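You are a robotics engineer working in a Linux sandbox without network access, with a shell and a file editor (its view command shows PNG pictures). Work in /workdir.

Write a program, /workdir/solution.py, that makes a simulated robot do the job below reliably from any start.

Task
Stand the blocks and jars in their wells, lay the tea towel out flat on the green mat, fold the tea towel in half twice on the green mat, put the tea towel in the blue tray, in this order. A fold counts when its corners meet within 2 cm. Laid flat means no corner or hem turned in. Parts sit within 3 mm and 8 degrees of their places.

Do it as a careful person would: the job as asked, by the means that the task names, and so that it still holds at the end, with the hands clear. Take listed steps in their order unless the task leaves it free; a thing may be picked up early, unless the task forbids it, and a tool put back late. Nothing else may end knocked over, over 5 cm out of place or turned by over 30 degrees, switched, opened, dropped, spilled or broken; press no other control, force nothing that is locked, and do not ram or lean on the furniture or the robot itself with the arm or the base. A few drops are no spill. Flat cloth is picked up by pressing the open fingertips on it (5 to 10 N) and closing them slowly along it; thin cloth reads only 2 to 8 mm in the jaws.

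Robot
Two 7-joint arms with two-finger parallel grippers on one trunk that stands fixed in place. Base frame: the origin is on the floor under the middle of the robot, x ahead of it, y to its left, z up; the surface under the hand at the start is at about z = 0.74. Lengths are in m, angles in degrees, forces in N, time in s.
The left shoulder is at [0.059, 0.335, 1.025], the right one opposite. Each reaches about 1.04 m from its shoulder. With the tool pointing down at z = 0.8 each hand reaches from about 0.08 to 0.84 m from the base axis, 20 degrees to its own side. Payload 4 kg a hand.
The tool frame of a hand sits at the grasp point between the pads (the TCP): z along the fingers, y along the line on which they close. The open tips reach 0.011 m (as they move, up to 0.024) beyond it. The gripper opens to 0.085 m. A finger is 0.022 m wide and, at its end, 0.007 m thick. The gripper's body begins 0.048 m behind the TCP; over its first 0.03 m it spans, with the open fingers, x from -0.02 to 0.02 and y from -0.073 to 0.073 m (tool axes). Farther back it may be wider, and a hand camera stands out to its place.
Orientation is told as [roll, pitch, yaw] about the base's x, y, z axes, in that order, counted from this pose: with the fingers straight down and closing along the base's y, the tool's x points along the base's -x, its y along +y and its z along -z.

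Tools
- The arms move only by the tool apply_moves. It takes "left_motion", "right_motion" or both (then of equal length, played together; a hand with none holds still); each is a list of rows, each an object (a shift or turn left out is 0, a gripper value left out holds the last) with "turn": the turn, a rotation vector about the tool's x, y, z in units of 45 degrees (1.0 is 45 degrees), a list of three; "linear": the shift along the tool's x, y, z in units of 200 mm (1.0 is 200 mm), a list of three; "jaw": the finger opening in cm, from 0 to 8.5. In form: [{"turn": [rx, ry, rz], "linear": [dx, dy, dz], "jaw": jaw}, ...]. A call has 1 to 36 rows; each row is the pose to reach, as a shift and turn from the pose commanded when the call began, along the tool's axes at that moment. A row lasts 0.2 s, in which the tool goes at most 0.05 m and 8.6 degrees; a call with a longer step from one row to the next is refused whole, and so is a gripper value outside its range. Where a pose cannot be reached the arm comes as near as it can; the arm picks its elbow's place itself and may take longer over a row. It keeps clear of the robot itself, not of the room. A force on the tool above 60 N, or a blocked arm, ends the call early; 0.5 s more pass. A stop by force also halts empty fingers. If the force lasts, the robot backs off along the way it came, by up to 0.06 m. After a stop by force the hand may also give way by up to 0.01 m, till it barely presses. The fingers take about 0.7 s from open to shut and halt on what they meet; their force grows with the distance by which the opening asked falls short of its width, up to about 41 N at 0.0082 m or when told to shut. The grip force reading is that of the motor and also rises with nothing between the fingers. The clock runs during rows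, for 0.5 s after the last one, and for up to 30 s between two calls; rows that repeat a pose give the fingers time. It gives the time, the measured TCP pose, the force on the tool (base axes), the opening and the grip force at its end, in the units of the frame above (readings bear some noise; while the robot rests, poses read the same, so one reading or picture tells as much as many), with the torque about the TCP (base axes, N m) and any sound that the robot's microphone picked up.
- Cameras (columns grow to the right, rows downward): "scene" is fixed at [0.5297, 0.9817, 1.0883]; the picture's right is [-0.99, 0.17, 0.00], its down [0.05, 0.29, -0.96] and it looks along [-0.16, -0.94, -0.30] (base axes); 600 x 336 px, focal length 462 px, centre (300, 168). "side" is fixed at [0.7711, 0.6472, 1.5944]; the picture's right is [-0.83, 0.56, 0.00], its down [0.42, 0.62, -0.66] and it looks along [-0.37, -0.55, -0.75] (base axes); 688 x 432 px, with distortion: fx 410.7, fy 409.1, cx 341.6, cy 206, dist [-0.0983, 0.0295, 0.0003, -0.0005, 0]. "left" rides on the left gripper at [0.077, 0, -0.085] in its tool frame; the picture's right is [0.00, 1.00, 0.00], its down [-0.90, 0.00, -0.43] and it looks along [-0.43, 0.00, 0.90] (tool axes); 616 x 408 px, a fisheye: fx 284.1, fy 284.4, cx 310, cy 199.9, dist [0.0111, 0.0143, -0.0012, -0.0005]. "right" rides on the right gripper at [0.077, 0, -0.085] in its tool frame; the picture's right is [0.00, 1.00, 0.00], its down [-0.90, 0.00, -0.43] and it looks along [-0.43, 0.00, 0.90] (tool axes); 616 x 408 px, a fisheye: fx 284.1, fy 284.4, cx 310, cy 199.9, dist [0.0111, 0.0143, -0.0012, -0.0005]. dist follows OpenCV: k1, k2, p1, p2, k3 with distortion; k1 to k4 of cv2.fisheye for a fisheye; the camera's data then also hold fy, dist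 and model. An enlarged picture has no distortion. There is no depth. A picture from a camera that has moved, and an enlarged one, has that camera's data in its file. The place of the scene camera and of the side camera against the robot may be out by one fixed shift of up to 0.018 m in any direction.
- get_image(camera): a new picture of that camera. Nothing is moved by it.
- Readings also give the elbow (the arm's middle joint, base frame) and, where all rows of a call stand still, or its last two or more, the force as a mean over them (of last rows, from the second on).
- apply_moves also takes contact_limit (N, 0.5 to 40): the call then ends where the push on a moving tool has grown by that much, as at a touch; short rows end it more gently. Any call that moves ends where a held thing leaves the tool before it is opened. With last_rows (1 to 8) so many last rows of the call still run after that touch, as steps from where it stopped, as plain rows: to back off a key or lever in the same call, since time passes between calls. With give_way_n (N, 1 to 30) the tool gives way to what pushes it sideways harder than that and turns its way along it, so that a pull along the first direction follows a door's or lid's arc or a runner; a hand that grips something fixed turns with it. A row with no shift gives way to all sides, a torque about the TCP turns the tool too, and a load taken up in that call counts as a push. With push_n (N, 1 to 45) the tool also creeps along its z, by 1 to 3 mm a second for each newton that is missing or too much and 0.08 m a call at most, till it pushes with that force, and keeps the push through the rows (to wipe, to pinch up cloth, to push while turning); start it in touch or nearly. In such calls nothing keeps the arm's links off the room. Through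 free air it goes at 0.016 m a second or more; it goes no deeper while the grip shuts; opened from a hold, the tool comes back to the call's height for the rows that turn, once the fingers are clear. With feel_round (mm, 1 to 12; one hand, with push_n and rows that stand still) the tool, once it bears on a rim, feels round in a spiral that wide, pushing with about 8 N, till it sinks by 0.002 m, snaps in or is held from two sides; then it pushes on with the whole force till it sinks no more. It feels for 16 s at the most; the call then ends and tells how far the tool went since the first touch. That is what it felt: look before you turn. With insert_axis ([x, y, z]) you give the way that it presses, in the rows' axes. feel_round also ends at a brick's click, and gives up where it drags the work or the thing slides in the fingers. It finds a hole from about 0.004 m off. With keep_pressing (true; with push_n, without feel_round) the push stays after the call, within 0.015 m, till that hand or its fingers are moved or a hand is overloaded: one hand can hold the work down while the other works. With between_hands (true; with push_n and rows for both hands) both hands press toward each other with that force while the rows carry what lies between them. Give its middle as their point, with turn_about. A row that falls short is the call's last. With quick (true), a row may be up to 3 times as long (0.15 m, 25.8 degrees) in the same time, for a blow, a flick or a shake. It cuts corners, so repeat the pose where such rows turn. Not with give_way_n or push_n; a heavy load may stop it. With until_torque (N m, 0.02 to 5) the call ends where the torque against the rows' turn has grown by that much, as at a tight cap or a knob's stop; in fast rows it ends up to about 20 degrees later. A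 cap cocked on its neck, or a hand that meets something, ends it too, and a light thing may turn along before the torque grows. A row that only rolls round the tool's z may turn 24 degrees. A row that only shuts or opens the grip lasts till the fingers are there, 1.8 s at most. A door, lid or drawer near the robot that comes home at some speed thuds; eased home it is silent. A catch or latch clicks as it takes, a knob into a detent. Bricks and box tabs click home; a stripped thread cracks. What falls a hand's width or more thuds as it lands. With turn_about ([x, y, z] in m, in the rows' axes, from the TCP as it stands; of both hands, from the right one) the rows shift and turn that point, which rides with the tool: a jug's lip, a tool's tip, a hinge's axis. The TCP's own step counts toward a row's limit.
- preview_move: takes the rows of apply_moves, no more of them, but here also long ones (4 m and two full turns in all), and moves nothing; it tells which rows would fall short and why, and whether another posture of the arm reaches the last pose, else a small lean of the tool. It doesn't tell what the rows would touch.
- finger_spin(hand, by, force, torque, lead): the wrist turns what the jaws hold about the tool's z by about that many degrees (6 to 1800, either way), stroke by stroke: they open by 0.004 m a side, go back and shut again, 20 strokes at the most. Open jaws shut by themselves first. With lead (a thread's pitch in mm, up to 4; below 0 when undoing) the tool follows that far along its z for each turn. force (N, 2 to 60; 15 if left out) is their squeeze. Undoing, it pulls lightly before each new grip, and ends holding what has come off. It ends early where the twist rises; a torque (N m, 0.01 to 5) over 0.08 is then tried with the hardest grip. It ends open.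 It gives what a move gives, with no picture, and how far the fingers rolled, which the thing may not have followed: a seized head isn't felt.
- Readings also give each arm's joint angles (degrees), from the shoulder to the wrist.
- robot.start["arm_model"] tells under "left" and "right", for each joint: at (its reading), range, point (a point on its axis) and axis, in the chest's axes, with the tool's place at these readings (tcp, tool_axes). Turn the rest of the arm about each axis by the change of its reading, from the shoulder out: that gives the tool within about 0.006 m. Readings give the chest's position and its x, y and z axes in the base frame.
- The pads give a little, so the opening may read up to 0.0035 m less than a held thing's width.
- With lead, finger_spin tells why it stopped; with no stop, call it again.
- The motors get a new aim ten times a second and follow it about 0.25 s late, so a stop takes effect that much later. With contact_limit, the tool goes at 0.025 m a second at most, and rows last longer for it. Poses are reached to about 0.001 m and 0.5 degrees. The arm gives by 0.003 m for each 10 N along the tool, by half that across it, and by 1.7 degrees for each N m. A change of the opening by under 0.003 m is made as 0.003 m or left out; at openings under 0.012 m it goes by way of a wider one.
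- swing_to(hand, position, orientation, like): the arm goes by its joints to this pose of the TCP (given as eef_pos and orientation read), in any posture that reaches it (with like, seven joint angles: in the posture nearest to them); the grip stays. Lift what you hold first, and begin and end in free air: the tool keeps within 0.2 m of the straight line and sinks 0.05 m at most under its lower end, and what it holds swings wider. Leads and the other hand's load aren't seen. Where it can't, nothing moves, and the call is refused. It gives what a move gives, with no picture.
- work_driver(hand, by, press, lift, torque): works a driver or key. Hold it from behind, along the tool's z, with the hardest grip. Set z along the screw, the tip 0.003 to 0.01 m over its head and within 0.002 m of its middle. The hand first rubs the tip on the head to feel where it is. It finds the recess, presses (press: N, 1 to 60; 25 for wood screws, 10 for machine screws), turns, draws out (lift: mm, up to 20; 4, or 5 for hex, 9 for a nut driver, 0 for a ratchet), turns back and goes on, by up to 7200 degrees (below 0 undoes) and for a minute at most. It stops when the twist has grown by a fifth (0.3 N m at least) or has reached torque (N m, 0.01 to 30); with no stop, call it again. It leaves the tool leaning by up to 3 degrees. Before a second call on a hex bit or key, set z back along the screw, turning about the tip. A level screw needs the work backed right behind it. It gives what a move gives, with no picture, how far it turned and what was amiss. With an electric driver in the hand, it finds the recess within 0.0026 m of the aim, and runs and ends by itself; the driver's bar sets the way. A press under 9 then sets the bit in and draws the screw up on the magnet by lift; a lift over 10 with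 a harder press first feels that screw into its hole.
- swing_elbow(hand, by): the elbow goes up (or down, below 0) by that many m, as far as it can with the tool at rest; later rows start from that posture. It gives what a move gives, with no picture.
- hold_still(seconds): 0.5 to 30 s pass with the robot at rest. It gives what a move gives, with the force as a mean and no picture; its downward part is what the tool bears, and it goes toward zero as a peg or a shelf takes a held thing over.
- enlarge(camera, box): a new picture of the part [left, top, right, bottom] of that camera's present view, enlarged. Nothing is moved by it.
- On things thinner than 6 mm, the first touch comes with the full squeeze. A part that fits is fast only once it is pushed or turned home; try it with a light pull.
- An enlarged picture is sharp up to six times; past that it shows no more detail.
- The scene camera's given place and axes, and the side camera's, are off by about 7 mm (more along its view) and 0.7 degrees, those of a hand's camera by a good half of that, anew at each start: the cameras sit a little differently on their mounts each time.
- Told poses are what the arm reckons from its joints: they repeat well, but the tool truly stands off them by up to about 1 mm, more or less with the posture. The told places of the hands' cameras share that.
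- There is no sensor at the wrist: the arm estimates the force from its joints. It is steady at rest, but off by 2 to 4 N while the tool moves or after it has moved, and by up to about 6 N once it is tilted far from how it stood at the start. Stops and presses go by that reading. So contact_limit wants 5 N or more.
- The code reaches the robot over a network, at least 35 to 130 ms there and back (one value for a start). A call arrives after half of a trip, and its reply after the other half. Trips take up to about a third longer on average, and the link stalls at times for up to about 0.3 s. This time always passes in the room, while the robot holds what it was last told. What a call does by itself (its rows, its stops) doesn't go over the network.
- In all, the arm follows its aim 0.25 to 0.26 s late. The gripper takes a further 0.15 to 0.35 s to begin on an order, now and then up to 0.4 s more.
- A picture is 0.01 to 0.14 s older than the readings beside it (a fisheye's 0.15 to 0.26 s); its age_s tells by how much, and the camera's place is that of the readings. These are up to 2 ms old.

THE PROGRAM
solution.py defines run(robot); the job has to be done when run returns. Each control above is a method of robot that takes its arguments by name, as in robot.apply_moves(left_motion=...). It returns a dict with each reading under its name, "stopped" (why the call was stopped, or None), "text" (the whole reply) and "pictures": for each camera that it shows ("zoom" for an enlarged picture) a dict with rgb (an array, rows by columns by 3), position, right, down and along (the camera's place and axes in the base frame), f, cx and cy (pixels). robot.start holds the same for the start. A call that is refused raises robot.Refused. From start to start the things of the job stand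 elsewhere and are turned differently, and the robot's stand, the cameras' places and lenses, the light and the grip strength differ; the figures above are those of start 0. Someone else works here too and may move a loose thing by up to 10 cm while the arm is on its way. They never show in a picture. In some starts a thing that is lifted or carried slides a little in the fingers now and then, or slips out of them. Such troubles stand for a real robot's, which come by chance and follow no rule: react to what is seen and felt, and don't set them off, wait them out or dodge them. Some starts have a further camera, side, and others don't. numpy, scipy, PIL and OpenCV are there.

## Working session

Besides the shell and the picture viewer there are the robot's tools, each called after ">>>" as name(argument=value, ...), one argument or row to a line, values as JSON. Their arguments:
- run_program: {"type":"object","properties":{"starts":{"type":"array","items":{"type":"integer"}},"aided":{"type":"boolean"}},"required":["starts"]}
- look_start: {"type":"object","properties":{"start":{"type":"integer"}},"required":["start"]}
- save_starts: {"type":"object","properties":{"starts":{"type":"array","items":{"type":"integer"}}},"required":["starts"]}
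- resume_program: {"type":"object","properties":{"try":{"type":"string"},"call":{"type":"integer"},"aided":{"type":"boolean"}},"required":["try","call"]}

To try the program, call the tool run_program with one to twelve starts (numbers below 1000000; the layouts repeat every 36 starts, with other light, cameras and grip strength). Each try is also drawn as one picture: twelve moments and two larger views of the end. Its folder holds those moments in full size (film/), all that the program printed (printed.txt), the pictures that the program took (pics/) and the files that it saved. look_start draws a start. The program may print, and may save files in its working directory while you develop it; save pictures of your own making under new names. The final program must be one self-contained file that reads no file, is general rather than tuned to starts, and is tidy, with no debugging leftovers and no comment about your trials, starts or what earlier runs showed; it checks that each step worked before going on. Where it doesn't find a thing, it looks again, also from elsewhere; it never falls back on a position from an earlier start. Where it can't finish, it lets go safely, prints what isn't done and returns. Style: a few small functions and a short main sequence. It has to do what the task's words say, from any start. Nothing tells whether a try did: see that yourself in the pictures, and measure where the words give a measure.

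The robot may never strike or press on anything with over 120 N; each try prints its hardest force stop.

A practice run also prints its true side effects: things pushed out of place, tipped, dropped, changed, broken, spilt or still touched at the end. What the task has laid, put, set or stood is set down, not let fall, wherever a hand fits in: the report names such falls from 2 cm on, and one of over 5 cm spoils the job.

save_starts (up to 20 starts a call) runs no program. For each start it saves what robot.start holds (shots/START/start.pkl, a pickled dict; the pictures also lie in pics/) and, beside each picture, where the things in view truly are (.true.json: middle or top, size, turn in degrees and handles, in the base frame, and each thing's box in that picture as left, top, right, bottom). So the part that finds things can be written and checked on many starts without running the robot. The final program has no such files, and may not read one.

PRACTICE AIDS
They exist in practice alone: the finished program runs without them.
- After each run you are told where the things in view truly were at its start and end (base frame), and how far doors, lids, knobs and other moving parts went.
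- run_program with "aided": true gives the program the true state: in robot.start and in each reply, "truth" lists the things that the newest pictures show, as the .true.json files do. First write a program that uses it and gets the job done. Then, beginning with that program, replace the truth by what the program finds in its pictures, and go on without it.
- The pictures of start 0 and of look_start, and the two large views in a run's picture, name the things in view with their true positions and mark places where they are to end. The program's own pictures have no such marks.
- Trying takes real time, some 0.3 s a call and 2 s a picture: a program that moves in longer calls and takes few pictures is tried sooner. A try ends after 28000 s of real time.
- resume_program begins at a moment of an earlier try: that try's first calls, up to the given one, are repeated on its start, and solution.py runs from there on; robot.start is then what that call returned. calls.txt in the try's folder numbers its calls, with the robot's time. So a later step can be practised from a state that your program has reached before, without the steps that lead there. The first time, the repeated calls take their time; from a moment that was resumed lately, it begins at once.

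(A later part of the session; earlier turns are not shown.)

```bash
cd /workdir; sed -n 286,640p src/towel.py
```

```text
    """One finger pins the layers while the other, set on the mat beside their edge, pushes them all up against it."""
    return Pinch(edge + (width / 2 - EDGE_GAP) * inward, inward, yaw, inward * width / 2, width, lean=2.3 * inward, tilt=2.0,
                 thickest=thickest)


def pinches_on_far_edge(towel):
    middle, line = towel.frame()
    outward = -left_of(line)
    ends = {hand: towel.edge(towel.edge(middle, outward) - 0.03 * outward, SIDE[hand] * line) for hand in HANDS}
    return {hand: edge_pinch(towel.edge(ends[hand] - EDGE_INSET * SIDE[hand] * line, outward), -outward, yaw, PINCH, most)
            for hand, yaw, most in zip(HANDS, (-90, -270), (0.0072, WIDE))}


def stroke(middle, outward, yaw, layers):
    """One finger pins the cloth while the other sweeps away from it, over whatever is turned back."""
    return Pinch(middle, outward, yaw, -0.007 * outward, 0.014, lean=2 * outward, level=TABLE_Z + 0.002 * layers)


def corner_pinch(tip):
    """One finger pins the hem while the other sweeps the corner up against it."""
    middle = tip.place + (PINCH / 2 + 0.006) * tip.hem + 0.011 * tip.side
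    return Pinch(middle, tip.hem, shift=tip.hem * PINCH / 2, hem=tip.hem)


def tip_pinch(place, inward):
    return Pinch(place + (PINCH / 2 + 0.006) * inward, inward, hem=inward)


def count_since(done, ends, *steps):
    """How many of the given steps have been done since the last one that is among `ends`."""
    return sum(step in steps for step in takewhile(lambda step: step not in ends, reversed(done)))


class TowelWork:
    def __init__(self, arms, eyes, mat):
        self.arms, self.eyes, self.mat = arms, eyes, mat
        self.tray = self.find_tray()
        self.bed = Frame(mat.place(0, np.clip(self.tray_edge + 0.015 + TOWEL_LONG / 2, 0, 0.036)), mat.turn)
        self.square, self.led = {}, None

    @property
    def tray_edge(self):
        """How far to the left of the mat's middle the tray reaches."""
        return max(self.mat.local(self.tray.place(end * TRAY_SIZE[0] / 2, TRAY_SIZE[1] / 2))[1] for end in (1, -1))

    def find_tray(self):
        park(self.arms, "left")
        for ahead, left in ((-0.06, -0.40), (-0.06, -0.52), (-0.06, -0.28), (0.08, -0.40), (-0.18, -0.40)):
            spot = self.mat.place(ahead, left)
            tray = tray_in(self.eyes["right"].look(at(spot, TRAY_TOP), -180, 0.38, 40), spot)
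            if tray:
                return tray
        raise Trouble("the blue tray was not found")

    def gap_to_tray(self, place):
        return (np.abs(self.tray.local(place)) - TRAY_SIZE / 2).max()

    def look(self, hand, spot, z=TABLE_Z + 0.002):
        towel = Towel(self.eyes[hand].look(at(spot, TABLE_Z), self.mat.turn - 180, 0.40, 38, 11), self.mat, spot, z)
        dbg_towel(self, towel)
        return towel

    def survey(self):
        """Sees the whole towel, wherever on the table it lies."""
        def look(spot):
            hand = "right" if self.gap_to_tray(spot) < 0.03 else "left"
            park(self.arms, OTHER[hand])
            return self.look(hand, spot)

        for spot in (self.mat.middle, self.tray.middle, self.mat.place(0.25), self.mat.place(0, 0.15)):
            try:
                towel = look(spot)
                return look(towel.middle) if towel.is_cut_off else towel
            except Trouble:
                continue
        raise Trouble("the towel was not found")

    def touch_pose(self, hand, pinch):
        """The pose in which the fingertips just meet the cloth, clear of the tray's rim."""
        yaw = easy_yaw(hand, pinch.middle, heading(pinch.way) + 90, near=pinch.yaw)
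        gap = min(self.gap_to_tray(pinch.middle + end * (pinch.width / 2 + 0.008) * pinch.way) for end in (1, -1))
        point = at(pinch.middle + self.tray.left * max(0.012 - gap, 0), pinch.level)
        if self.gap_to_tray(pinch.middle) < 0:
            point = at(pinch.middle, TRAY_FLOOR + 0.008)
        pose = Pose(point + (tip_reach(pinch.width) + 0.0005) * UP, yaw, pinch.lean, pinch.width)
        pose = reachable(hand, pose, left_of(pinch.way))
        sideways = pose.lean - (pose.lean @ pinch.way) * pinch.way
        rise = 0.0001 * np.linalg.norm(pose.lean) + 0.0005 * abs(pose.lean @ pinch.way)
        return pose.moved(at(0.0002 * sideways - 0.02 * pose.axes[:2, 2], rise))

    def is_clear_of_rim(self, pose, pinch):
        gaps = [self.gap_to_tray(pose.pos[:2] + end * (pinch.width / 2 + 0.008) * pinch.way) for end in (1, -1)]
        return min(gaps) > 0.008 or max(gaps) < -0.025

    def can_reach(self, pinches):
        poses = {hand: self.touch_pose(hand, pinch) for hand, pinch in pinches.items()}
        return all(arm_margin(hand, pose) > -4 and self.is_clear_of_rim(pose, pinches[hand]) for hand, pose in poses.items())

    def touch_down(self, pinches):
        poses = {hand: self.touch_pose(hand, pinch) for hand, pinch in pinches.items()}
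        if not all(self.is_clear_of_rim(pose, pinches[hand]) for hand, pose in poses.items()):
            raise Trouble("the tray's rim is in the way")
        for hand in sorted(poses, key=lambda hand: hand != "left"):
            if pinches[hand].hem is not None:
                self.square[hand] = poses[hand].yaw - wrap(heading(pinches[hand].hem) - heading(-SIDE[hand] * self.mat.left))
            self.arms.travel(hand, reachable(hand, poses[hand].moved(0.06 * UP)))
        self.arms.go({hand: pose.moved(0.01 * UP) for hand, pose in poses.items()})
        self.arms.move(poses, step=0.005)

    def work_fingers(self, pinches, shares, push):
        """Closes or spreads the fingertips along the cloth; a share is the opening as a part of the pinch's width."""
        def row(pose, pinch, share):
            done = shares[0] - share
            return pose.moved(at(pinch.shift * done, 0), jaw=pinch.width * share, lean=pose.lean + pinch.way * pinch.tilt * done)

        return self.arms.play({hand: [row(self.arms.pose(hand), pinch, share) for share in shares]
                               for hand, pinch in pinches.items()}, push_n=push)

    def shut(self, pinches, share, steps):
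        for _ in range(3):
            if not self.work_fingers(pinches, (share, share, *np.linspace(share, 0, steps + 1), 0), 7):
                break
            share = min(max(self.arms.width(hand) / pinch.width for hand, pinch in pinches.items()), 1.0)
        if max(self.arms.width(hand) for hand in pinches) > 0.004:
            self.arms.rest()

    def pinch(self, pinches, steps=3):
        """A layer that lies crosswise in the jaws leaves the others loose; it drops back when the jaws open."""
        self.touch_down(pinches)
        self.shut(pinches, 1.0, steps)
        for _ in range(2):
            jammed = {hand: pinch for hand, pinch in pinches.items() if self.arms.width(hand) > pinch.thickest}
            if jammed:
                was = [round(self.arms.width(hand) * 1000, 1) for hand in jammed]
                dbg_x(self, 'jam', 0.06)
                self.work_fingers(jammed, (0, 0.3, 0.5, 0.7, 0.88, 0.88), 7)
                dbg_x(self, 'eased', 0.06)
                self.shut(jammed, 0.88, steps)
                log('chew', list(jammed), was, [round(self.arms.width(hand) * 1000, 1) for hand in jammed])
        self.check_hold(pinches)

    def sweep(self, strokes, spread):
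        self.touch_down(strokes)
        self.work_fingers(strokes, (1, 1, 1, *np.linspace(1, spread, int(3 * spread))), 7)
        self.rise(0.06, strokes)

    def check_hold(self, hands):
        for hand in hands:
            if self.arms.width(hand) < 0.0009:
                raise Trouble(f"the {hand} hand has no cloth")

    def rise(self, height, hands=HANDS):
        self.arms.go({hand: reachable(hand, self.arms.pose(hand).moved(height * UP)) for hand in hands}, step=0.03)

    def release(self, hands=HANDS):
        self.arms.set_jaws({hand: 0.035 for hand in hands})
        self.rise(0.06, hands)

    def carry(self, middles, line, span=None, step=0.03, lean=np.zeros(2)):
        """Takes both hands through the middle points, on `line` (from right to left); `span` also squares them up."""
        poses = {hand: self.arms.pose(hand) for hand in HANDS}
        between = poses["left"].pos - poses["right"].pos
        half = at(line, 0) * (span or min(np.linalg.norm(between), 0.42)) / 2
        yaws = self.square if span else {hand: pose.yaw + wrap(heading(line) - heading(between))
                                         for hand, pose in poses.items()}
        self.arms.go({hand: [reachable(hand, Pose(middle + SIDE[hand] * half, yaws[hand], lean)) for middle in middles]
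                      for hand in HANDS}, step=step)
        self.check_hold(HANDS)

    def stretch(self, line, most, slack):
        """Moves the hands apart till the cloth between them is taut, and back by `slack`."""
        def apart(by):
            return {hand: self.arms.pose(hand).moved(at(line, 0) * SIDE[hand] * by / 2) for hand in HANDS}

        self.arms.move(apart(most), step=0.004, contact_limit=5)
        log('taut', float(np.linalg.norm(self.arms.pose('left').pos-self.arms.pose('right').pos)))
        self.arms.move(apart(-slack))

    def drape(self, end, way, line, hang, travel, span=None, lean=np.zeros(2), lead=0.03):
        """Lets what hangs from both hands trail onto the table, the hands going along `way` to `end`."""
        start, top = end - way * travel, TABLE_Z + hang + 0.025
        here = (self.arms.pose("left").pos + self.arms.pose("right").pos) / 2
        self.carry(np.linspace(at((here[:2] + 2 * start) / 3, top + 0.02), at(start, top), 3), line, span, lean=lean)
        if span:
            self.stretch(line, 0.48 - span, 0.01)
        else:
            self.arms.rest()
        slope = np.linspace(at(start + way * lead, top - 0.03), at(end - way * 0.03, TOUCH_Z + 0.028), 6)
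        self.carry([*slope, at(end, TOUCH_Z + 0.009)], line, step=0.02, lean=lean)

    def trail(self, hand, hang):
        """Hangs the towel from one hand, at most `hang` long, and trails it onto the mat toward that hand's side."""
        ahead = np.clip(0.47 - self.mat.middle[0], -0.07, 0.05)

        def stations(*places):
            return {hand: [reachable(hand, Pose(at(self.bed.place(ahead, SIDE[hand] * left), TABLE_Z + hang + rise), self.square[hand]))
                           for left, rise in places]}

        self.rise(0.1, [hand])
        self.arms.go(stations((-0.12, -0.2), (-0.12, -0.08), (-0.12, 0.04)), step=0.035)
        self.arms.rest(1.0)
        self.arms.go(stations((-0.07, -0.01), (0.06, -0.11), (0.20, -0.21)), step=0.022)
        self.check_hold([hand])

    def take_tail(self, hand):
        """Takes the end of the towel that trails from the other hand."""
        towel = self.look(hand, self.mat.place(self.mat.local(self.arms.pose(OTHER[hand]).pos[:2])[0], SIDE[hand] * 0.08))
        tail = towel.rim[np.argmax(SIDE[hand] * towel.rim @ self.mat.left)]
        if SIDE[hand] * self.bed.local(tail)[1] < -0.08:
            raise Trouble("the towel does not hang out")
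        tips = [tip for tip in towel.corners if np.linalg.norm(tip.place - tail) < 0.03]
        if tips and -SIDE[hand] * tips[0].hem @ self.mat.left > 0.3:
            self.pinch({hand: corner_pinch(tips[0])})
        else:
            nearby = towel.mask & (np.linalg.norm(towel.top.xy - tail, axis=2) < 0.06)
            self.pinch({hand: tip_pinch(tail, unit(towel.top.xy[nearby].mean(0) - tail))})
        self.rise(0.12, [hand])

    def holds_on(self, towel, tips):
        """For each tip within reach, the best first: the hand, its pinch and the side of the hem that the cloth is on."""
        holds = []
        for tip in [*tips, *(Tip(towel.middle, way, way, 0.0) for way in (self.mat.left, -self.mat.left))]:
            if tip.is_corner:
                hand = "left" if tip.hem @ self.mat.left < 0 else "right"
                side = np.sign(left_of(tip.hem) @ tip.side) * SIDE[hand]
                holds.append((9 + tip.likeness + 0.1 * side, hand, corner_pinch(tip), side, True))
            hand = "left" if self.bed.local(tip.place)[1] > 0 else "right"
            merit = np.linalg.norm(tip.place - towel.middle) + 0.05 * tip.likeness
            holds.append((merit, hand, tip_pinch(tip.place, unit(tip.hem + tip.side)), -1, False))
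        holds = [hold for _, *hold in sorted(holds, key=lambda hold: -hold[0])]
        return [hold for hold in holds if self.can_reach({hold[0]: hold[1]})] or holds

    def pull_out(self, hand, pinch, side, is_corner):
        """Draws the towel out between a tip and the end that hangs lowest from it, and lays it down so.

        From a corner that is the diagonal, and if the corner's long hem comes to lie on top, that is taken next."""
        way = side * self.mat.ahead
        park(self.arms, OTHER[hand])
        self.pinch({hand: pinch})
        self.trail(hand, 0.51 if is_corner else 0.45)
        self.take_tail(OTHER[hand])
        end = self.bed.place(max(0.2, 0.7 - self.mat.middle[0]) if side > 0 else -0.14)
        self.drape(end, way, self.mat.left, 0.25, 0.36, 0.36 if is_corner else 0.28)
        self.release([OTHER[hand]])
        spot = end - 0.16 * way - SIDE[hand] * 0.05 * self.mat.left
        ear = self.look(OTHER[hand], spot).ear(self.arms.pose(hand).pos[:2], -way) if is_corner else None
        if ear:
            self.pinch({OTHER[hand]: corner_pinch(ear)})
            self.lay_out(-way)
            self.smooth_corners()
        else:
            self.release([hand])

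    def lay_out(self, way):
        """Lays the towel on the mat by the long hem that the hands hold, that hem leading along `way`."""
        self.led = way
        self.rise(0.08)
        away = way @ self.mat.ahead > 0
        end = self.bed.middle + way * (TOWEL_SHORT / 2 + (0.012 if away else -0.008))
        room = end[0] - 0.21 if away else 0.86 - end[0]
        end = end + way * max(0.41 - room, 0)
        self.drape(end, way, self.mat.left, 0.335, np.clip(room, 0.41, 0.46), 0.29)

    def smooth_corners(self):
        """Lets go of the hem's corners with the fingertips pressed on them, and strokes them out sideways."""
        wipe = [(0, 0), (0, 0), (0.5, 0), (1, 0), *((1, shift) for shift in np.linspace(0, 0.03, 6))]
        self.arms.play({hand: [self.arms.pose(hand).moved(at(SIDE[hand] * self.mat.left * shift, 0), jaw=PINCH * share)
                               for share, shift in wipe] for hand in HANDS}, push_n=4)
        self.rise(0.06)

    def lay_by_hem(self, left, right, turn_over=False):
        """Lifts the towel by a long hem and lays it anew. Turning it over leaves that hem loosely folded back."""
        self.pinch({"left": corner_pinch(left), "right": corner_pinch(right)})
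        outward = self.mat.ahead * np.sign(left_of(left.place - right.place) @ (left.side + right.side))
        self.lay_out(-outward if turn_over else outward)
        if turn_over:
            self.release()
        else:
            self.smooth_corners()

    def wipe(self, towel, hem):
        """Sweeps open what is turned in at a hem's worst spot."""
        edge = towel.nearest(hem.worst)
        outward = unit(hem.worst - edge)
        along = left_of(outward)
        hand = "left" if self.bed.local(hem.worst)[1] > 0 else "right"
        park(self.arms, OTHER[hand])
        start = edge - (min(hem.fault, 0.042) + 0.024) * outward + 0.015 * (unit(towel.middle - edge) @ along) * along
        self.sweep({hand: stroke(start, outward, -180, 1)}, 6)

    def roll_out(self, towel, hem):
        """Presses just inside a hem's worst spot and draws the cloth inward; what is turned under stays and rolls out."""
        edge = towel.nearest(hem.worst)
        outward = unit(hem.worst - edge)
        along = left_of(outward)
        hand = "left" if self.bed.local(hem.worst)[1] > 0 else "right"
        park(self.arms, OTHER[hand])
        start = edge - VAR['s'] * outward + 0.012 * (unit(towel.middle - edge) @ along) * along
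        self.touch_down({hand: Pinch(start, along, width=0.014, level=TABLE_Z + 0.002)})
        dbg_x(self, 'press', 0.07)
        self.arms.play({hand: [self.arms.pose(hand).moved(at(-outward * shift, 0))
                               for shift in (0, 0, 0, *np.linspace(0, 2 * hem.fault + 0.015, 14))]}, push_n=5)
        dbg_x(self, 'rolled', 0.1)
        self.rise(0.06, [hand])

    def shifts_for(self, hem):
        """How both ends of a hem have to go, sideways and outward, to lie taut in their places on the mat."""
        way = self.mat.ahead * np.sign(hem.outward @ self.mat.ahead)
        goal = self.bed.middle + way * max(TOWEL_SHORT / 2 - 0.003, *((tip.place - self.bed.middle) @ way + 0.003 for tip in hem.ends))
        return [goal + SIDE[hand] * self.mat.left * (TOWEL_LONG / 2 + 0.003) - tip.place for hand, tip in zip(HANDS, hem.ends)]

    def slide(self, hem):
        """Presses on both ends of a hem and draws it taut and to its place; the rest of the towel follows."""
        presses = {hand: Pinch(tip.place + 0.034 * tip.hem + 0.014 * tip.side, tip.hem, width=0.04) for hand, tip in zip(HANDS, hem.ends)}
        self.touch_down(presses)
        shifts, paths = self.shifts_for(hem), {}
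        shares = (0, 0, *np.linspace(0, 1, min(2 + int(max(map(np.linalg.norm, shifts)) / 0.006), 30)))
        for (hand, press), shift in zip(presses.items(), shifts):
            here, goal = self.arms.pose(hand), self.touch_pose(hand, replace(press, middle=press.middle + shift))
            paths[hand] = [here.toward(replace(goal, yaw=here.yaw, jaw=None), share) for share in shares]
        self.arms.play(paths, push_n=5)
        self.rise(0.06)

    def is_on_bed(self, hem):
        return hem.length > TOWEL_LONG - 0.01 and all(
            (np.abs(self.mat.local(tip.place)) < MAT_SIZE / 2 - 0.002).all() and abs(self.bed.local(tip.place)[1]) < TOWEL_LONG / 2 + 0.014
            for tip in hem.ends)

    def can_lay_by(self, ends):
        return bool(ends) and self.can_reach(dict(zip(HANDS, map(corner_pinch, ends))))

    def next_step(self, towel, done):
        """Names what the towel needs next to lie flat on the mat, with the action for it; None if it lies so."""
        hems = sorted(towel.hems, key=lambda hem: hem.fault)
        fault = hems[1].fault if hems else np.inf
        laid = next((step for step in reversed(done) if step in LAYINGS), None)
        slides, wipes, misses = (count_since(done, LAYINGS, step) for step in ("slide", "wipe", "miss"))
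        mishaps, lays = count_since(done, ("slide", *LAYINGS), "mishap"), count_since(done, ["pull"], *LAYINGS)
        allowed = 0.013 if done.count("turn") > 4 else 0.012 if slides > 2 else 0.009
        if fault < allowed and len(towel.seen) == len(PRINT) and all(map(self.is_on_bed, hems)):
            # Sheared this way, the lower layer of the first fold juts out by about what it loses round the second.
            log('shear', towel.shear() * 456)
            if towel.shear() < 0.007 or done.count("turn") > 2 or mishaps:
                return None
            return "turn", lambda: self.lay_by_hem(*hems[0].ends, turn_over=True)
        if hems and laid == "turn":
            hem = min(hems, key=lambda hem: hem.outward @ self.led)
            if 0.013 < hem.fault < 0.065 and misses < 2 and wipes < 6 and not mishaps:
                return "wipe", lambda: self.wipe(towel, hem)
            if self.can_lay_by(hem.ends) and mishaps < 2:
                return "relay", lambda: self.lay_by_hem(*hem.ends)
        may_slide = hems and slides + mishaps - wipes < (5 if fault < max(allowed, 0.012) else 2 if fault < 0.026 and not misses else 0)
        if laid == "relay" and 0.012 < fault < 0.065 and not may_slide and misses < 1 + bool(wipes) and wipes < 6 and not mishaps:
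            return "wipe", lambda: self.wipe(towel, hems[1])
        if may_slide:
```

```bash
cd /workdir; cat src/e19.py src/e9.py src/dev.py; grep -n "log(\|dbg_\|VAR\|START\|was" src/vision.py src/seeing.py src/parts.py
```

```text
VAR=dict(pics=1,s=0.011)
def run(robot):
    try:
        w=setup(robot,'087'); towel=w.survey(); A=w.arms
        hem=max(towel.hems,key=lambda h:h.fault); edge=towel.nearest(hem.worst); outward=unit(hem.worst-edge); log(edge,outward)
        outward=w.mat.left; mid=towel.edge(towel.middle,outward)
        w.touch_down({'left':Pinch(mid-0.10*outward,w.mat.ahead,width=0.08)})
        A.play({'left':[A.pose('left').moved(at(-outward*s,0)) for s in (0,0,0,*np.linspace(0,0.08,14))]},push_n=5)
        dbg_x(w,'rolled',0.2); w.rise(0.06,['left']); t2=w.survey()
        w.touch_down({'right':Pinch(towel.edge(towel.middle,-outward)+0.04*outward,w.mat.ahead,width=0.08)})
        A.play({'right':[A.pose('right').moved(at(-outward*s,0)) for s in (0,0,0,*np.linspace(0,0.08,14))]},push_n=5)
        w.rise(0.06,['right']); t2=w.survey()
    except Exception as e:
        import traceback; log(traceback.format_exc()[-300:])
VAR=dict(steps=16,tries=2,bias=-0.0005,pics=1,out=0.036,over=0.004)
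def run(robot):
    arms=start_arms(robot); log(VAR)
    try:
        eyes,mat=set_up_eyes(arms)
        global SEARCH_SPOTS
        try: PartsWork(arms,eyes['left'],mat).fill_wells()
        except Trouble as e: log('PARTS FAILED',e)
        except Exception as e:
            import traceback; log(traceback.format_exc()[-700:]); arms.set_jaws({'left':0.05})
        log('== PARTS'); TowelWork(arms,eyes,mat).finish(); log('== DONE')
    except Exception as e:
        import traceback; log(traceback.format_exc()[-500:])

# ======== dev only
import time, pickle, os, sys
def log(*a):
    with open('log.txt','a') as f: print(*[np.round(x,4).tolist() if isinstance(x,np.ndarray) else (round(x,4) if isinstance(x,float) else x) for x in a], file=f)
class Spy:
    def __init__(s, robot): s._r=robot; s.start=robot.start; s.Refused=robot.Refused; s.n=0
    def __getattr__(s, name):
        def f(**kw):
            t=time.time(); s.n+=1
            try: out=getattr(s._r,name)(**kw)
            except s.Refused as e:
                log('#',s.n,name,'REFUSED',e); raise
            extra=[l[:150] for l in out['text'].split('\n') if 'short' in l or 'sound' in l or 'felt' in l]
            hs=[h for h in HANDS if h+'_motion' in kw or kw.get('hand')==h]
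            st=' | '.join('%s %s %s F%s w%.4f g%.0f e%s'%(h[0],out[h+'_eef_pos'],out[h+'_orientation'],out[h+'_ft_force'],out[h+'_width'],out[h+'_grip_force'],np.round(out[h+'_elbow'],2).tolist()) for h in hs).replace(', ',' ')
            log('#',s.n,name if name!='apply_moves' else 'mv','%.0fs'%(time.time()-t),out.get('time_s') or '',st,(out.get('stopped') or '')[:70],extra or '')
            s.last=out
            return out
        return f
def start_arms(robot):
    a=Arms(Spy(robot))
    if 'left_eef_pos' not in robot.start or robot.start['time_s']>0:
        a.rest()
        for h,s in (('left',-1),('right',1)):
            az=heading(a.pose(h).pos[:2]-SHOULDER[h][:2]); a.yaw[h]=az-180+s*(-1)*0+ (a.reading[h+'_joint angles'][6]*s)
    return a
def truth_towel(a, cam='side'):
    o=a.robot.get_image(camera=cam)
    t=[t for t in o['truth'] if t['name']=='tea towel'][0]
    log('TOWEL',t['own_corners'],t['lies_open'],t['top_z']); return np.array(t['own_corners'])
def dbg_truth(w, tag=''):
    if 'truth' not in w.arms.robot.start: return
    o=w.arms.robot.get_image(camera='side' if 'side' in w.arms.robot.start['pictures'] else 'scene')
    for t in o.get('truth',[]):
        if t['name']=='tea towel': log('TOWEL',tag,str((np.array(t['own_corners'])*1000).round().astype(int).tolist()).replace(', ',' '),t['lies_open'],t['top_z'])
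def draw_towel(t):
    im=np.clip(t.top.rgb,0,255).astype(np.uint8)[...,::-1].copy(); px=lambda p: tuple(((p-t.top.corner)*1000).round().astype(int).tolist())
    cv2.polylines(im,[((t.rim-t.top.corner)*1000).round().astype(np.int32)],True,(255,0,255),1)
    for k in t.tips:
        cv2.circle(im,px(k.place),6,(0,0,255) if k.is_corner else (255,0,0),2); cv2.line(im,px(k.place),px(k.place+0.03*k.hem),(0,255,255),1)
    for a,b in filter(None,[t.long_hem(t.tips)]): cv2.line(im,px(a.place),px(b.place),(255,255,0),1)
    return im.transpose(1,0,2)[::-1,::-1][20:-10,50:-80].copy()
def dbg_towel(w,t):
    n=w.arms.robot.n; cv2.imwrite('t%03d.jpg'%n,draw_towel(t))
    log('SEE',n,'area %.2f'%(t.area/TOWEL_LONG/TOWEL_SHORT),'tips',[round(float(k.likeness),2) for k in t.tips],'motifs',len(t.motifs),'hems',[(round(h.fault*1000),round(h.length*1000)) for h in t.hems],'cut' if t.is_cut_off else '')
    for x in w.arms.robot.last.get('truth',[]):
        if x['name']=='tea towel':
            c=np.array(x['own_corners'])*1000; d=lambda i,j:int(np.linalg.norm(c[i]-c[j]))
            log('TOWEL',str(c.round().astype(int).tolist()).replace(', ',' '),x['lies_open'],x['top_z'],'| 01',d(0,1),'23',d(2,3),'12',d(1,2),'30',d(3,0))
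def draw_things(view,things):
    im=np.clip(view.rgb,0,255).astype(np.uint8)[...,::-1].copy(); im[view.clear<0.5]//=2
    for t in things:
        _,_,px,n=t.model.sighted(view,t.axes[None],t.place[None])
        for p,q in zip(px,n):
            d=left_of(q)*2; cv2.line(im,tuple(np.int32((p-d)*16).tolist()),tuple(np.int32((p+d)*16).tolist()),(255,0,0),1,cv2.LINE_AA,4)
    return im
def dbg_parts(w,tag,parts,views,prior=None):
    n=w.arms.robot.n; cv2.imwrite('p%03d_%s.jpg'%(n,tag),np.hstack([cv2.resize(draw_things(v,parts),(616,616)) for v in views]))
    T=[t for t in w.arms.robot.last.get('truth',[]) if 'ink' in t['name'] or t['name'].endswith('block')]
    pickle.dump(dict(views=[({k:v for k,v in x.picture.items() if k!='rgb'},) for x in views],mount=w.eye.mount,gain=w.eye.gain,tool=w.arms.pose(HAND).__dict__,width=w.arms.width(HAND),parts=[(p.kind.name,p.axes,p.place) for p in parts],holder=(w.holder.axes,w.holder.place),truth=T),open('p%03d_%s.pkl'%(n,tag),'wb'))
    if tag=='wells': return
    if not parts: log(tag,n,'nothing')
    for p in parts:
        c=p.point([-0.0057*(p.kind.period==120)*-1,0,0.021 if p.kind.is_jar else 0.02]); s='%s %d %s tilt %.0f sc %.2f'%(tag,n,p.kind.name[:5],p.tilt,p.score(views))
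        if T:
            q=min(T,key=lambda t:np.linalg.norm(t['centre']-c))
            s+=' | %s tilt %d d %s yaw %.1f'%(q['name'][:5],q['tilt'],((c-q['centre'])*1000).round(1).tolist(),wrap(heading(p.axes[:,0])-q['yaw'],30))
        if prior: A=w.arms.pose(HAND).axes; s+=' | slid %s %s'%((A.T@(p.point(UP*HEAD_HEIGHT)-prior.point(UP*HEAD_HEIGHT))*1000).round(1).tolist(),np.degrees(A.T@Rotation.from_matrix(p.axes@prior.axes.T).as_rotvec()).round(1).tolist())
        log(s)
def resumed(robot, r):
    import re, glob, json
    r='/workdir/runs/'+r; L=open(r+'/log.txt').read(); cals=re.findall(r'CAL (\[.*?\]) (\[.*?\])',L); b=eval(cals[0][1]); mat=Frame(np.array(b[3:5]),b[5])
    arms=start_arms(robot); robot.start['pictures']=dict(robot.start.get('pictures') or {})
    eyes={}; Z=sorted(glob.glob(r+'/pics/*zoom.png'))
    for h,(a,b),z in zip(HANDS,cals,(Z[0],Z[8])):
        o=arms.robot.get_image(camera=h); robot.start['pictures'][h]=o['pictures'][h]
        e=eyes[h]=Eye(arms,h); e.mount=np.r_[np.radians(eval(a)),eval(b)[:3]]
        d={k:np.array(v) if isinstance(v,list) else v for k,v in json.load(open(z[:-4]+'.json')).items()}; d['rgb']=cv2.imread(z)[...,::-1].copy(); v=View(d); e.gain=MAT_COLOUR/np.median(v.rgb[green_patch(v)],0)
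    if 'truth' in o: robot.start['truth']=o['truth']
    return arms,eyes,mat
RUN=int(os.path.basename(os.getcwd())[:3])
def dbg_now(self,tag):
    if 'truth' not in self.arms.robot.start: return
    for _ in range(2):
        for t in self.arms.robot.last.get('truth',[]):
            if t['name']=='tea towel': return log('NOW',tag,str((np.array(t['own_corners'])*1000).round().astype(int).tolist()).replace(', ',' '),t['top_z'],'hands',*[(self.arms.pose(h).pos*1000).round().astype(int).tolist() for h in HANDS])
        self.arms.robot.get_image(camera='scene')
def dbg_spots(w,view,px):
    im=np.clip(view.rgb,0,255).astype(np.uint8)[...,::-1].copy(); im[view.clear<0.5]//=2
    for p in px: cv2.circle(im,tuple(np.int32(p).tolist()),1,(255,0,255),-1)
    cv2.imwrite('b%03d.jpg'%w.arms.robot.n,im)
def dbg_side(w,tag,spot,half=0.12):
    if not VAR.get('pics'): return
    r=w.arms.robot
    if 'sc' not in r.__dict__: r.sc=r.get_image(camera='scene')['pictures']['scene']
    P=r.sc; d=np.array(spot)-P['position']; z=d@P['along']; u=P['cx']+P['f']*(d@P['right'])/z; v=P['cy']+P['f']*(d@P['down'])/z; h=half*P['f']/z
    o=r.enlarge(camera='scene',box=[int(u-h),int(v-h*0.6),int(u+h),int(v+h*0.4)])
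    im=o['pictures']['zoom']['rgb'][...,::-1].copy(); cv2.putText(im,tag,(5,25),0,0.9,(255,0,255),2); cv2.imwrite('s%03d.jpg'%r.n,im)
src/vision.py:25:    level = np.log((rgb + 2.0) / (MAT_COLOUR + 2.0))
src/vision.py:61:        level = np.log(cv2.GaussianBlur(self.rgb, (0, 0), 1.0) + 8.0)
src/vision.py:144:    log('CAL', np.degrees(values[:3]), values[3:], np.median(np.abs(np.concatenate(list(gaps(values))))))
src/vision.py:227:        raise Trouble("the green mat was not found")
src/parts.py:102:        raise Trouble("the holder was not found")
src/parts.py:108:        dbg_parts(self, 'survey', self.loose, views)
src/parts.py:121:            dbg_parts(self, 'none', parts, views)
src/parts.py:122:            raise Trouble("a part is not where it was seen")
src/parts.py:124:        dbg_parts(self, 'loose', [part], views)
src/parts.py:158:                log('PLAN', kind.name, most_pitch, *[(round(p.yaw), p.lean.round().tolist()) for p in (move[0].pose_on(part), move[0].pose_on(move[1]))])
src/parts.py:160:        raise Trouble(f"no way was found to move the {kind.name}")
src/parts.py:171:        dbg_parts(self, 'hover', [part], [view])
src/parts.py:193:        was = self.holder
src/parts.py:195:        log('holder', (self.holder.place - was.place) * 1000, heading(self.holder.axes[:, 0]), self.holder.score([view]))
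src/parts.py:196:        dbg_parts(self, 'held', [self.held], [view])
src/parts.py:203:        log('lowered', (self.held.place - goal.place) * 1000, self.arms.force(HAND))
src/parts.py:248:                log('TROUBLE', trouble)
src/parts.py:260:        log('outline', self.holder.score(views))
src/parts.py:268:            log('WELL', kind.name, down, *up)
src/parts.py:271:        dbg_parts(self, 'wells', self.seated, views)
src/parts.py:287:                    log('TROUBLE', trouble)
```

```bash
cd /workdir; sed -n 252,287p src/towel.py; cat src/parts.py
```

```text
    evidence = top.clear * (np.float32(is_tray_blue(rgb)) - bare)
    covered = cv2.filter2D(evidence, -1, np.float32((np.abs(tray.local(top.xy)) < TRAY_SIZE / 2).all(2)), borderType=cv2.BORDER_CONSTANT)
    shift = shifts.reshape(-1, 2)[np.argmax(covered - 25000 * np.linalg.norm(shifts, axis=2))]
    dbg_tray(top, evidence, tray, shift)
    return shift


# ---------------------------------------------------------------- handling the towel

TOUCH_Z = 0.762
PINCH = 0.048
END_PINCHES = ((0.012, 0.056), (0.0, 0.076), (0.008, 0.066), (-0.008, 0.076))
EDGE_INSET, EDGE_GAP = 0.018, 0.005
LAYINGS = ("pull", "lay", "relay", "turn")
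OPENING = (0.15, 0.3, 0.55, 0.8, 1, 1)
ARC = ((0.155, 0.09), (0.11, 0.11), (0.065, 0.095), (0.022, 0.052), (0.009, 0.035), (0, 0.015))


@dataclass
class Pinch:
    """Fingers set down `width` apart about `middle`; while they close along `way` the hand shifts and tilts."""
    middle: np.ndarray
    way: np.ndarray
    yaw: float = -180.0
    shift: np.ndarray = field(default_factory=lambda: np.zeros(2))
    width: float = PINCH
    hem: np.ndarray = None
    lean: np.ndarray = field(default_factory=lambda: np.zeros(2))
    tilt: float = 0.0
    level: float = TABLE_Z
    thickest: float = WIDE


def edge_pinch(edge, inward, yaw, width, thickest):
    """One finger pins the layers while the other, set on the mat beside their edge, pushes them all up against it."""
    return Pinch(edge + (width / 2 - EDGE_GAP) * inward, inward, yaw, inward * width / 2, width, lean=2.3 * inward, tilt=2.0,


# ---------------------------------------------------------------- handling the parts

HAND = "left"
CARRY_Z = 0.865
PITCHES = [0] + [way * pitch for pitch in (10, 20, 30, 45, 55, 65, 90, 110) for way in (1, -1)]
PAD_SPOTS = ((0, 0.012), (0, 0.008), (0.004, 0.007), (-0.004, 0.007), (0.0055, 0.0055), (-0.0055, 0.0055))
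BOX_BLEND = np.array([np.kron(np.kron([1 - a, a], [1 - b, b]), [1 - c, c]) for a, b, c in product(np.linspace(0, 1, 6), repeat=3)])
PROBES = [np.zeros(2)] + [0.0011 * direction(way) for way in (135, 180, 90, 315, 45, 225)]
SEARCH_SPOTS = ((-0.16, 0), (-0.16, 0), (0, 0), (-0.17, -0.13), (-0.17, 0.13), (-0.02, -0.17), (-0.02, 0.17), (0.15, 0))


@dataclass
class Grip:
    """The tool's axes and point in the frame of the part that it holds."""
    kind: Kind
    axes: np.ndarray
    point: np.ndarray

    @staticmethod
    def between(pose, part):
        return Grip(part.kind, part.axes.T @ pose.axes, part.local(pose.pos))

    @property
    def opening(self):
        return self.kind.handle_width + 0.016

    def pose_on(self, part):
        pose = pose_from(part.point(self.point), part.axes @ self.axes, 0.0)
        return replace(pose, yaw=easy_yaw(HAND, pose.pos, pose.yaw, 360))

    def part_in(self, pose):
        axes = pose.axes @ self.axes.T
        return Thing(self.kind.model, axes, pose.pos - axes @ self.point, self.kind)

    def strain(self, part, obstacles):
        """How awkward this grip on the part is for the arm and how tight for the hand; infinite if it is no good."""
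        pose = self.pose_on(part)
        margin = min(arm_margin(HAND, pose), arm_margin(HAND, replace(pose, pos=at(pose.pos, CARRY_Z))))
        wrist = abs(posture(HAND, pose)[1][6]) + np.linalg.norm(pose.lean)
        if margin < 0 or wrist > 150:
            return np.inf
        hand = (BOX_BLEND @ hand_boxes(pose, self.opening)).reshape(-1, 3)
        room = min(thing.gap_to(hand).min() for thing in [part, *obstacles])
        return np.inf if room < 0.0025 else 3000 * max(0.006 - room, 0) + max(10 - margin, 0) + 0.05 * wrist


def grips_on(part, pitches):
    """Ways to hold a part by its head or its lid, each with how far it is from the best hold."""
    kind = part.kind
    for spin, pitch, (aside, depth) in product(heading(part.axes[2]) + np.arange(0, 360, 15), pitches, PAD_SPOTS):
        axes = about_z(spin) @ FINGERS_DOWN @ turn(np.radians([0, pitch, 0]))
        point = kind.handle_height * UP - axes @ [aside, 0, tip_reach(kind.handle_width) - depth]
        yield abs(pitch) + 3000 * (abs(aside) + 0.012 - depth), Grip(kind, axes, point)


def best_move(part, goals, most_pitch, obstacles):
    """The easiest grip that takes the part to one of the goals, and that goal; None if there is none."""
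    best, least = None, np.inf
    for cost, grip in sorted(grips_on(part, [pitch for pitch in PITCHES if abs(pitch) <= most_pitch]), key=lambda pair: pair[0]):
        if cost < least:
            cost += grip.strain(part, obstacles)
        for goal in goals:
            if cost < least and cost + grip.strain(goal, obstacles) < least:
                best, least = (grip, goal), cost + grip.strain(goal, obstacles)
    return best


def raised(thing, height):
    return replace(thing, place=thing.place + height * UP)


class PartsWork:
    def __init__(self, arms, eye, mat):
        self.arms, self.eye, self.mat = arms, eye, mat
        self.holder = self.find_holder()
        self.filled, self.loose, self.grip = [], [], None

    @property
    def empty(self):
        return [(kind, well) for kind, well in WELLS if well not in [well for _, well in self.filled]]

    @property
    def seated(self):
        return [self.seat(kind, well) for kind, well in self.filled]

    def seat(self, kind, well, spin=0.0):
        return Thing(kind.model, self.holder.axes @ about_z(spin), self.holder.point(at(well, -WELL_DEPTH)), kind)

    def views(self, target, distance, half_angle, yaws=(-90, -180, -270)):
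        """Views of a point from several sides, beginning with the side that the hand is nearest to."""
        yaws = yaws[::-1] if self.arms.yaw[HAND] < np.mean(yaws) else yaws
        return [self.eye.look(target, yaw, distance, half_angle, 21) for yaw in yaws]

    def find_holder(self):
        for ahead, left in ((0.05, 0.38), (-0.1, 0.38), (0.15, 0.45)):
            spot = at(self.mat.place(ahead, left), HOLDER_TOP)
            holder = holder_in(self.eye.look(spot, -180, 0.3, 32, 18), spot)
            if holder:
                return holder.fitted(self.views(holder.place, 0.24, 27), SLIDING)
        raise Trouble("the holder was not found")

    def survey(self, spot):
        target = self.holder.point(at(spot, 0))
        views = self.views(target, 0.29, 33, (0, -90, -180, -270))
        self.loose = parts_in(views, self.holder, target, (0.28, 0.34), [kind for kind, _ in self.empty], self.seated)
        dbg_parts(self, 'survey', self.loose, views)

    def inspect(self, expected):
        """The part at about the place of the expected one, from close by."""
        place = expected.middle
        for _ in range(2):
            views = self.views(place, 0.245, 16)
            parts = parts_in(views, self.holder, place, (0.09, 0.09), [kind for kind, _ in self.empty], self.seated, [expected])
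            part = min(parts, key=lambda part: np.linalg.norm(part.middle - place), default=None)
            if part is None or np.linalg.norm(part.middle - place) < 0.02:
                break
            place = part.middle
        if part is None or part.score(views) < 0.28:
            dbg_parts(self, 'none', parts, views)
            raise Trouble("a part is not where it was seen")
        part = part.fitted(views, LOOSE, reaches=(0.001, 0.001))
        dbg_parts(self, 'loose', [part], views)
        if part.tilt < 4:
            part = replace(part, axes=about_z(heading(part.axes[:, 0])))
        gap = gaps_below(part.point(part.model.points), self.holder)
        return raised(part, -np.clip(gap, -0.003, 0.003)).fitted(views, SLIDING, reaches=(0.002, 0.001))

    def spare_spot(self):
        """A free place on the board or the mat, at a distance at which the hand can lean well."""
        spots = [self.holder.point([x, y, BOARD_TOP - HOLDER_TOP]) for x in (-0.15, -0.2) for y in (0, 0.04, -0.04)]
        spots = [spot for spot in spots if all(np.linalg.norm(part.middle - spot) > 0.065 for part in self.loose)]
        return min([*spots, at(self.mat.place(0.15, 0.225), TABLE_Z)],
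                   key=lambda spot: abs(np.linalg.norm((spot - SHOULDER[HAND])[:2]) - 0.55))

    def plan(self, part, is_on_its_lid):
        """A grip and a goal: the well if that can be done in one go, or else a handier pose on a spare spot."""
        def laid(axes):
            goal = Thing(kind.model, axes, spot, kind)
            return raised(goal, spot[2] - goal.point(kind.model.points)[:, 2].min())

        def options():
            if is_on_its_lid:
                yield [laid(leaning(90 * direction(way)) @ about_z(spin)) for way, spin in product(range(0, 360, 45), repeat=2)], 65
            else:
                yield from ((seats, 30), (standing, 65))
                turned = (laid(about_z(way - heading(part.axes[:, 2])) @ part.axes) for way in (90, -90, 135, -135, 45, -45, 180))
                yield from (([goal], 110) for goal in turned if best_move(goal, standing, 65, obstacles))

        kind, spot, obstacles = part.kind, self.spare_spot(), [self.holder, *self.loose, *self.seated]
        well = next(well for other, well in self.empty if other is kind)
        seats = [self.seat(kind, well, spin) for spin in np.arange(0, 360, kind.period)]
        standing = [laid(about_z(spin)) for spin in range(0, 360, 30)]
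        for goals, most_pitch in options():
            move = best_move(part, goals, most_pitch, obstacles)
            if move:
                log('PLAN', kind.name, most_pitch, *[(round(p.yaw), p.lean.round().tolist()) for p in (move[0].pose_on(part), move[0].pose_on(move[1]))])
                return *move, well if goals is seats else None
        raise Trouble(f"no way was found to move the {kind.name}")

    @property
    def held(self):
        return self.grip.part_in(self.arms.pose(HAND))

    def pick(self, part):
        pose = replace(self.grip.pose_on(part), jaw=self.grip.opening)
        self.arms.travel(HAND, pose.moved(-0.035 * pose.axes[:, 2]))
        view = self.eye.picture(part.middle, 18)
        part = part.fitted([view], (0.001, 0.001, 0.0002, 0.002, 0.002, 0.03), reaches=(0.002, 0.001))
        dbg_parts(self, 'hover', [part], [view])
        if part.score([view]) < 0.25:
            raise Trouble(f"the {part.kind.name} has moved")
        pose = self.grip.pose_on(part)
        self.arms.go({HAND: pose.moved(-0.025 * pose.axes[:, 2])})
        self.arms.go({HAND: pose}, step=0.005, contact_limit=8)
        self.arms.set_jaws({HAND: 0.0})
        if abs(self.arms.width(HAND) - part.kind.handle_width) > 0.003:
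            raise Trouble(f"the {part.kind.name} is not in the fingers")
        self.grip = Grip.between(self.arms.pose(HAND), part)

    def carry(self, goal):
        """Takes the held part up, across and down to a pose."""
        here, there = self.arms.pose(HAND), self.grip.pose_on(goal)
        across = [here.toward(there, share) for share in np.linspace(0, 1, 5)]
        self.arms.go({HAND: [reachable(HAND, replace(pose, pos=at(pose.pos, CARRY_Z))) for pose in across] + [there]}, step=0.025)

    def refit_holder(self):
        """Finds the empty wells anew from where the hand is, right over them."""
        view = self.eye.picture(self.held.place, 24)
        for part in [self.held, *self.seated]:
            view.hide(part.point(part.model.points * 1.1))
        was = self.holder
        self.holder = replace(self.holder, model=holder_model(self.empty)).fitted([view], SLIDING, reaches=(0.003, 0.002, 0.001, 0.0006))
        log('holder', (self.holder.place - was.place) * 1000, heading(self.holder.axes[:, 0]), self.holder.score([view]))
        dbg_parts(self, 'held', [self.held], [view])

    def lower(self, goal, height):
        """Lowers the held part toward a pose from that height till it bears on something; gives the height left."""
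        self.arms.go({HAND: [self.grip.pose_on(raised(self.held, max(goal.place[2] + height - self.held.place[2], 0))),
                             self.grip.pose_on(raised(goal, height))]}, step=0.004)
        self.arms.move({HAND: self.grip.pose_on(raised(goal, -0.005))}, step=0.0013, contact_limit=6)
        log('lowered', (self.held.place - goal.place) * 1000, self.arms.force(HAND))
        return self.held.place[2] - goal.place[2]

    def insert(self, goal, well):
        """Lowers the held part into its well; as long as it lands squarely on the rim, tries a little to the sides."""
        spin = heading((self.holder.axes.T @ goal.axes)[:, 0])
        self.carry(raised(goal, WELL_DEPTH + 0.018))
        self.refit_holder()
        seat, height = self.seat(goal.kind, well, spin), WELL_DEPTH + 0.005
        for aside in PROBES:
            height = self.lower(replace(seat, place=seat.place + at(aside, 0)), height + 0.004)
            if height < 0.004:
                return self.filled.append((goal.kind, well))
            if abs(height - WELL_DEPTH) > 0.0016:
                break
        raise Trouble(f"the {goal.kind.name} does not go into its well")

    def set_down(self, goal):
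        self.carry(raised(goal, 0.02))
        self.lower(goal, 0.014)

    def let_go(self):
        self.arms.move({HAND: self.arms.pose(HAND).moved(0.001 * UP)})
        self.arms.set_jaws({HAND: self.grip.opening})
        here = self.arms.pose(HAND)
        self.arms.go({HAND: here.moved(-0.03 * here.axes[:, 2])}, step=0.015)

    def put_back(self, part):
        """After a mishap, sets what is still in the fingers down where it came from."""
        if self.arms.width(HAND) > 0.005 and self.arms.reading[HAND + "_grip_force"] > 10:
            self.set_down(part)
        self.let_go()

    def put_away(self, part):
        """Takes a part to its well, by way of a spare spot if it has to be turned first."""
        for _ in range(6):
            part = self.inspect(part)
            is_on_its_lid = part.kind.is_jar and part.tilt > 150
            part = end_for_end(part) if is_on_its_lid else part
            self.grip, goal, well = self.plan(part, is_on_its_lid)
            try:
                self.pick(part)
                self.insert(goal, well) if well else self.set_down(goal)
            except Trouble as trouble:
                print(f"Trying again: {trouble}.")
                log('TROUBLE', trouble)
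                self.put_back(part)
                continue
            self.let_go()
            if well:
                return
            part = end_for_end(goal) if is_on_its_lid else goal

    def check_wells(self):
        """Counts as filled the wells in which their parts are seen to sit, right way up and all the way down."""
        views = self.views(self.holder.place, 0.25, 24)
        self.holder = replace(self.holder, model=holder_model([])).fitted(views, SLIDING)
        log('outline', self.holder.score(views))
        if self.holder.score(views) < 0.2:
            self.holder = self.find_holder()
            views = self.views(self.holder.place, 0.25, 24)
        self.filled = []
        for kind, well in WELLS:
            seat = replace(self.seat(kind, well), model=kind.model.above(WELL_DEPTH + 0.002))
            down, *up = (raised(seat, height).fitted(views, SNUG, reaches=(0.002, 0.001)).score(views) for height in (0, 0.006, WELL_DEPTH))
            log('WELL', kind.name, down, *up)
            if down > max(0.28, max(up) - 0.02) and not (kind.is_jar and lid_end_up(seat, views).tilt > 90):
                self.filled.append((kind, well))
        dbg_parts(self, 'wells', self.seated, views)

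    def place_in_line(self, part):
        """Parts that stand on the very edge of the board go first and lying ones last; otherwise far before near."""
        overhang = (np.abs(self.holder.local(part.middle)[:2] - BOARD_OFFSET) - BOARD_SIZE / 2).max()
        return part.tilt > 10 or abs(overhang) > 0.009, part.tilt > 45, -part.place[0]

    def fill_wells(self):
        for spot in SEARCH_SPOTS * 2:
            self.survey(spot)
            self.loose.sort(key=self.place_in_line)
            while self.loose:
                try:
                    self.put_away(self.loose.pop(0))
                except Trouble as trouble:
                    print(f"Trying again: {trouble}.")
                    log('TROUBLE', trouble)
            self.check_wells()
            if not self.empty:
                return
        raise Trouble("not in a well: " + ", ".join(kind.name for kind, _ in self.empty))
```

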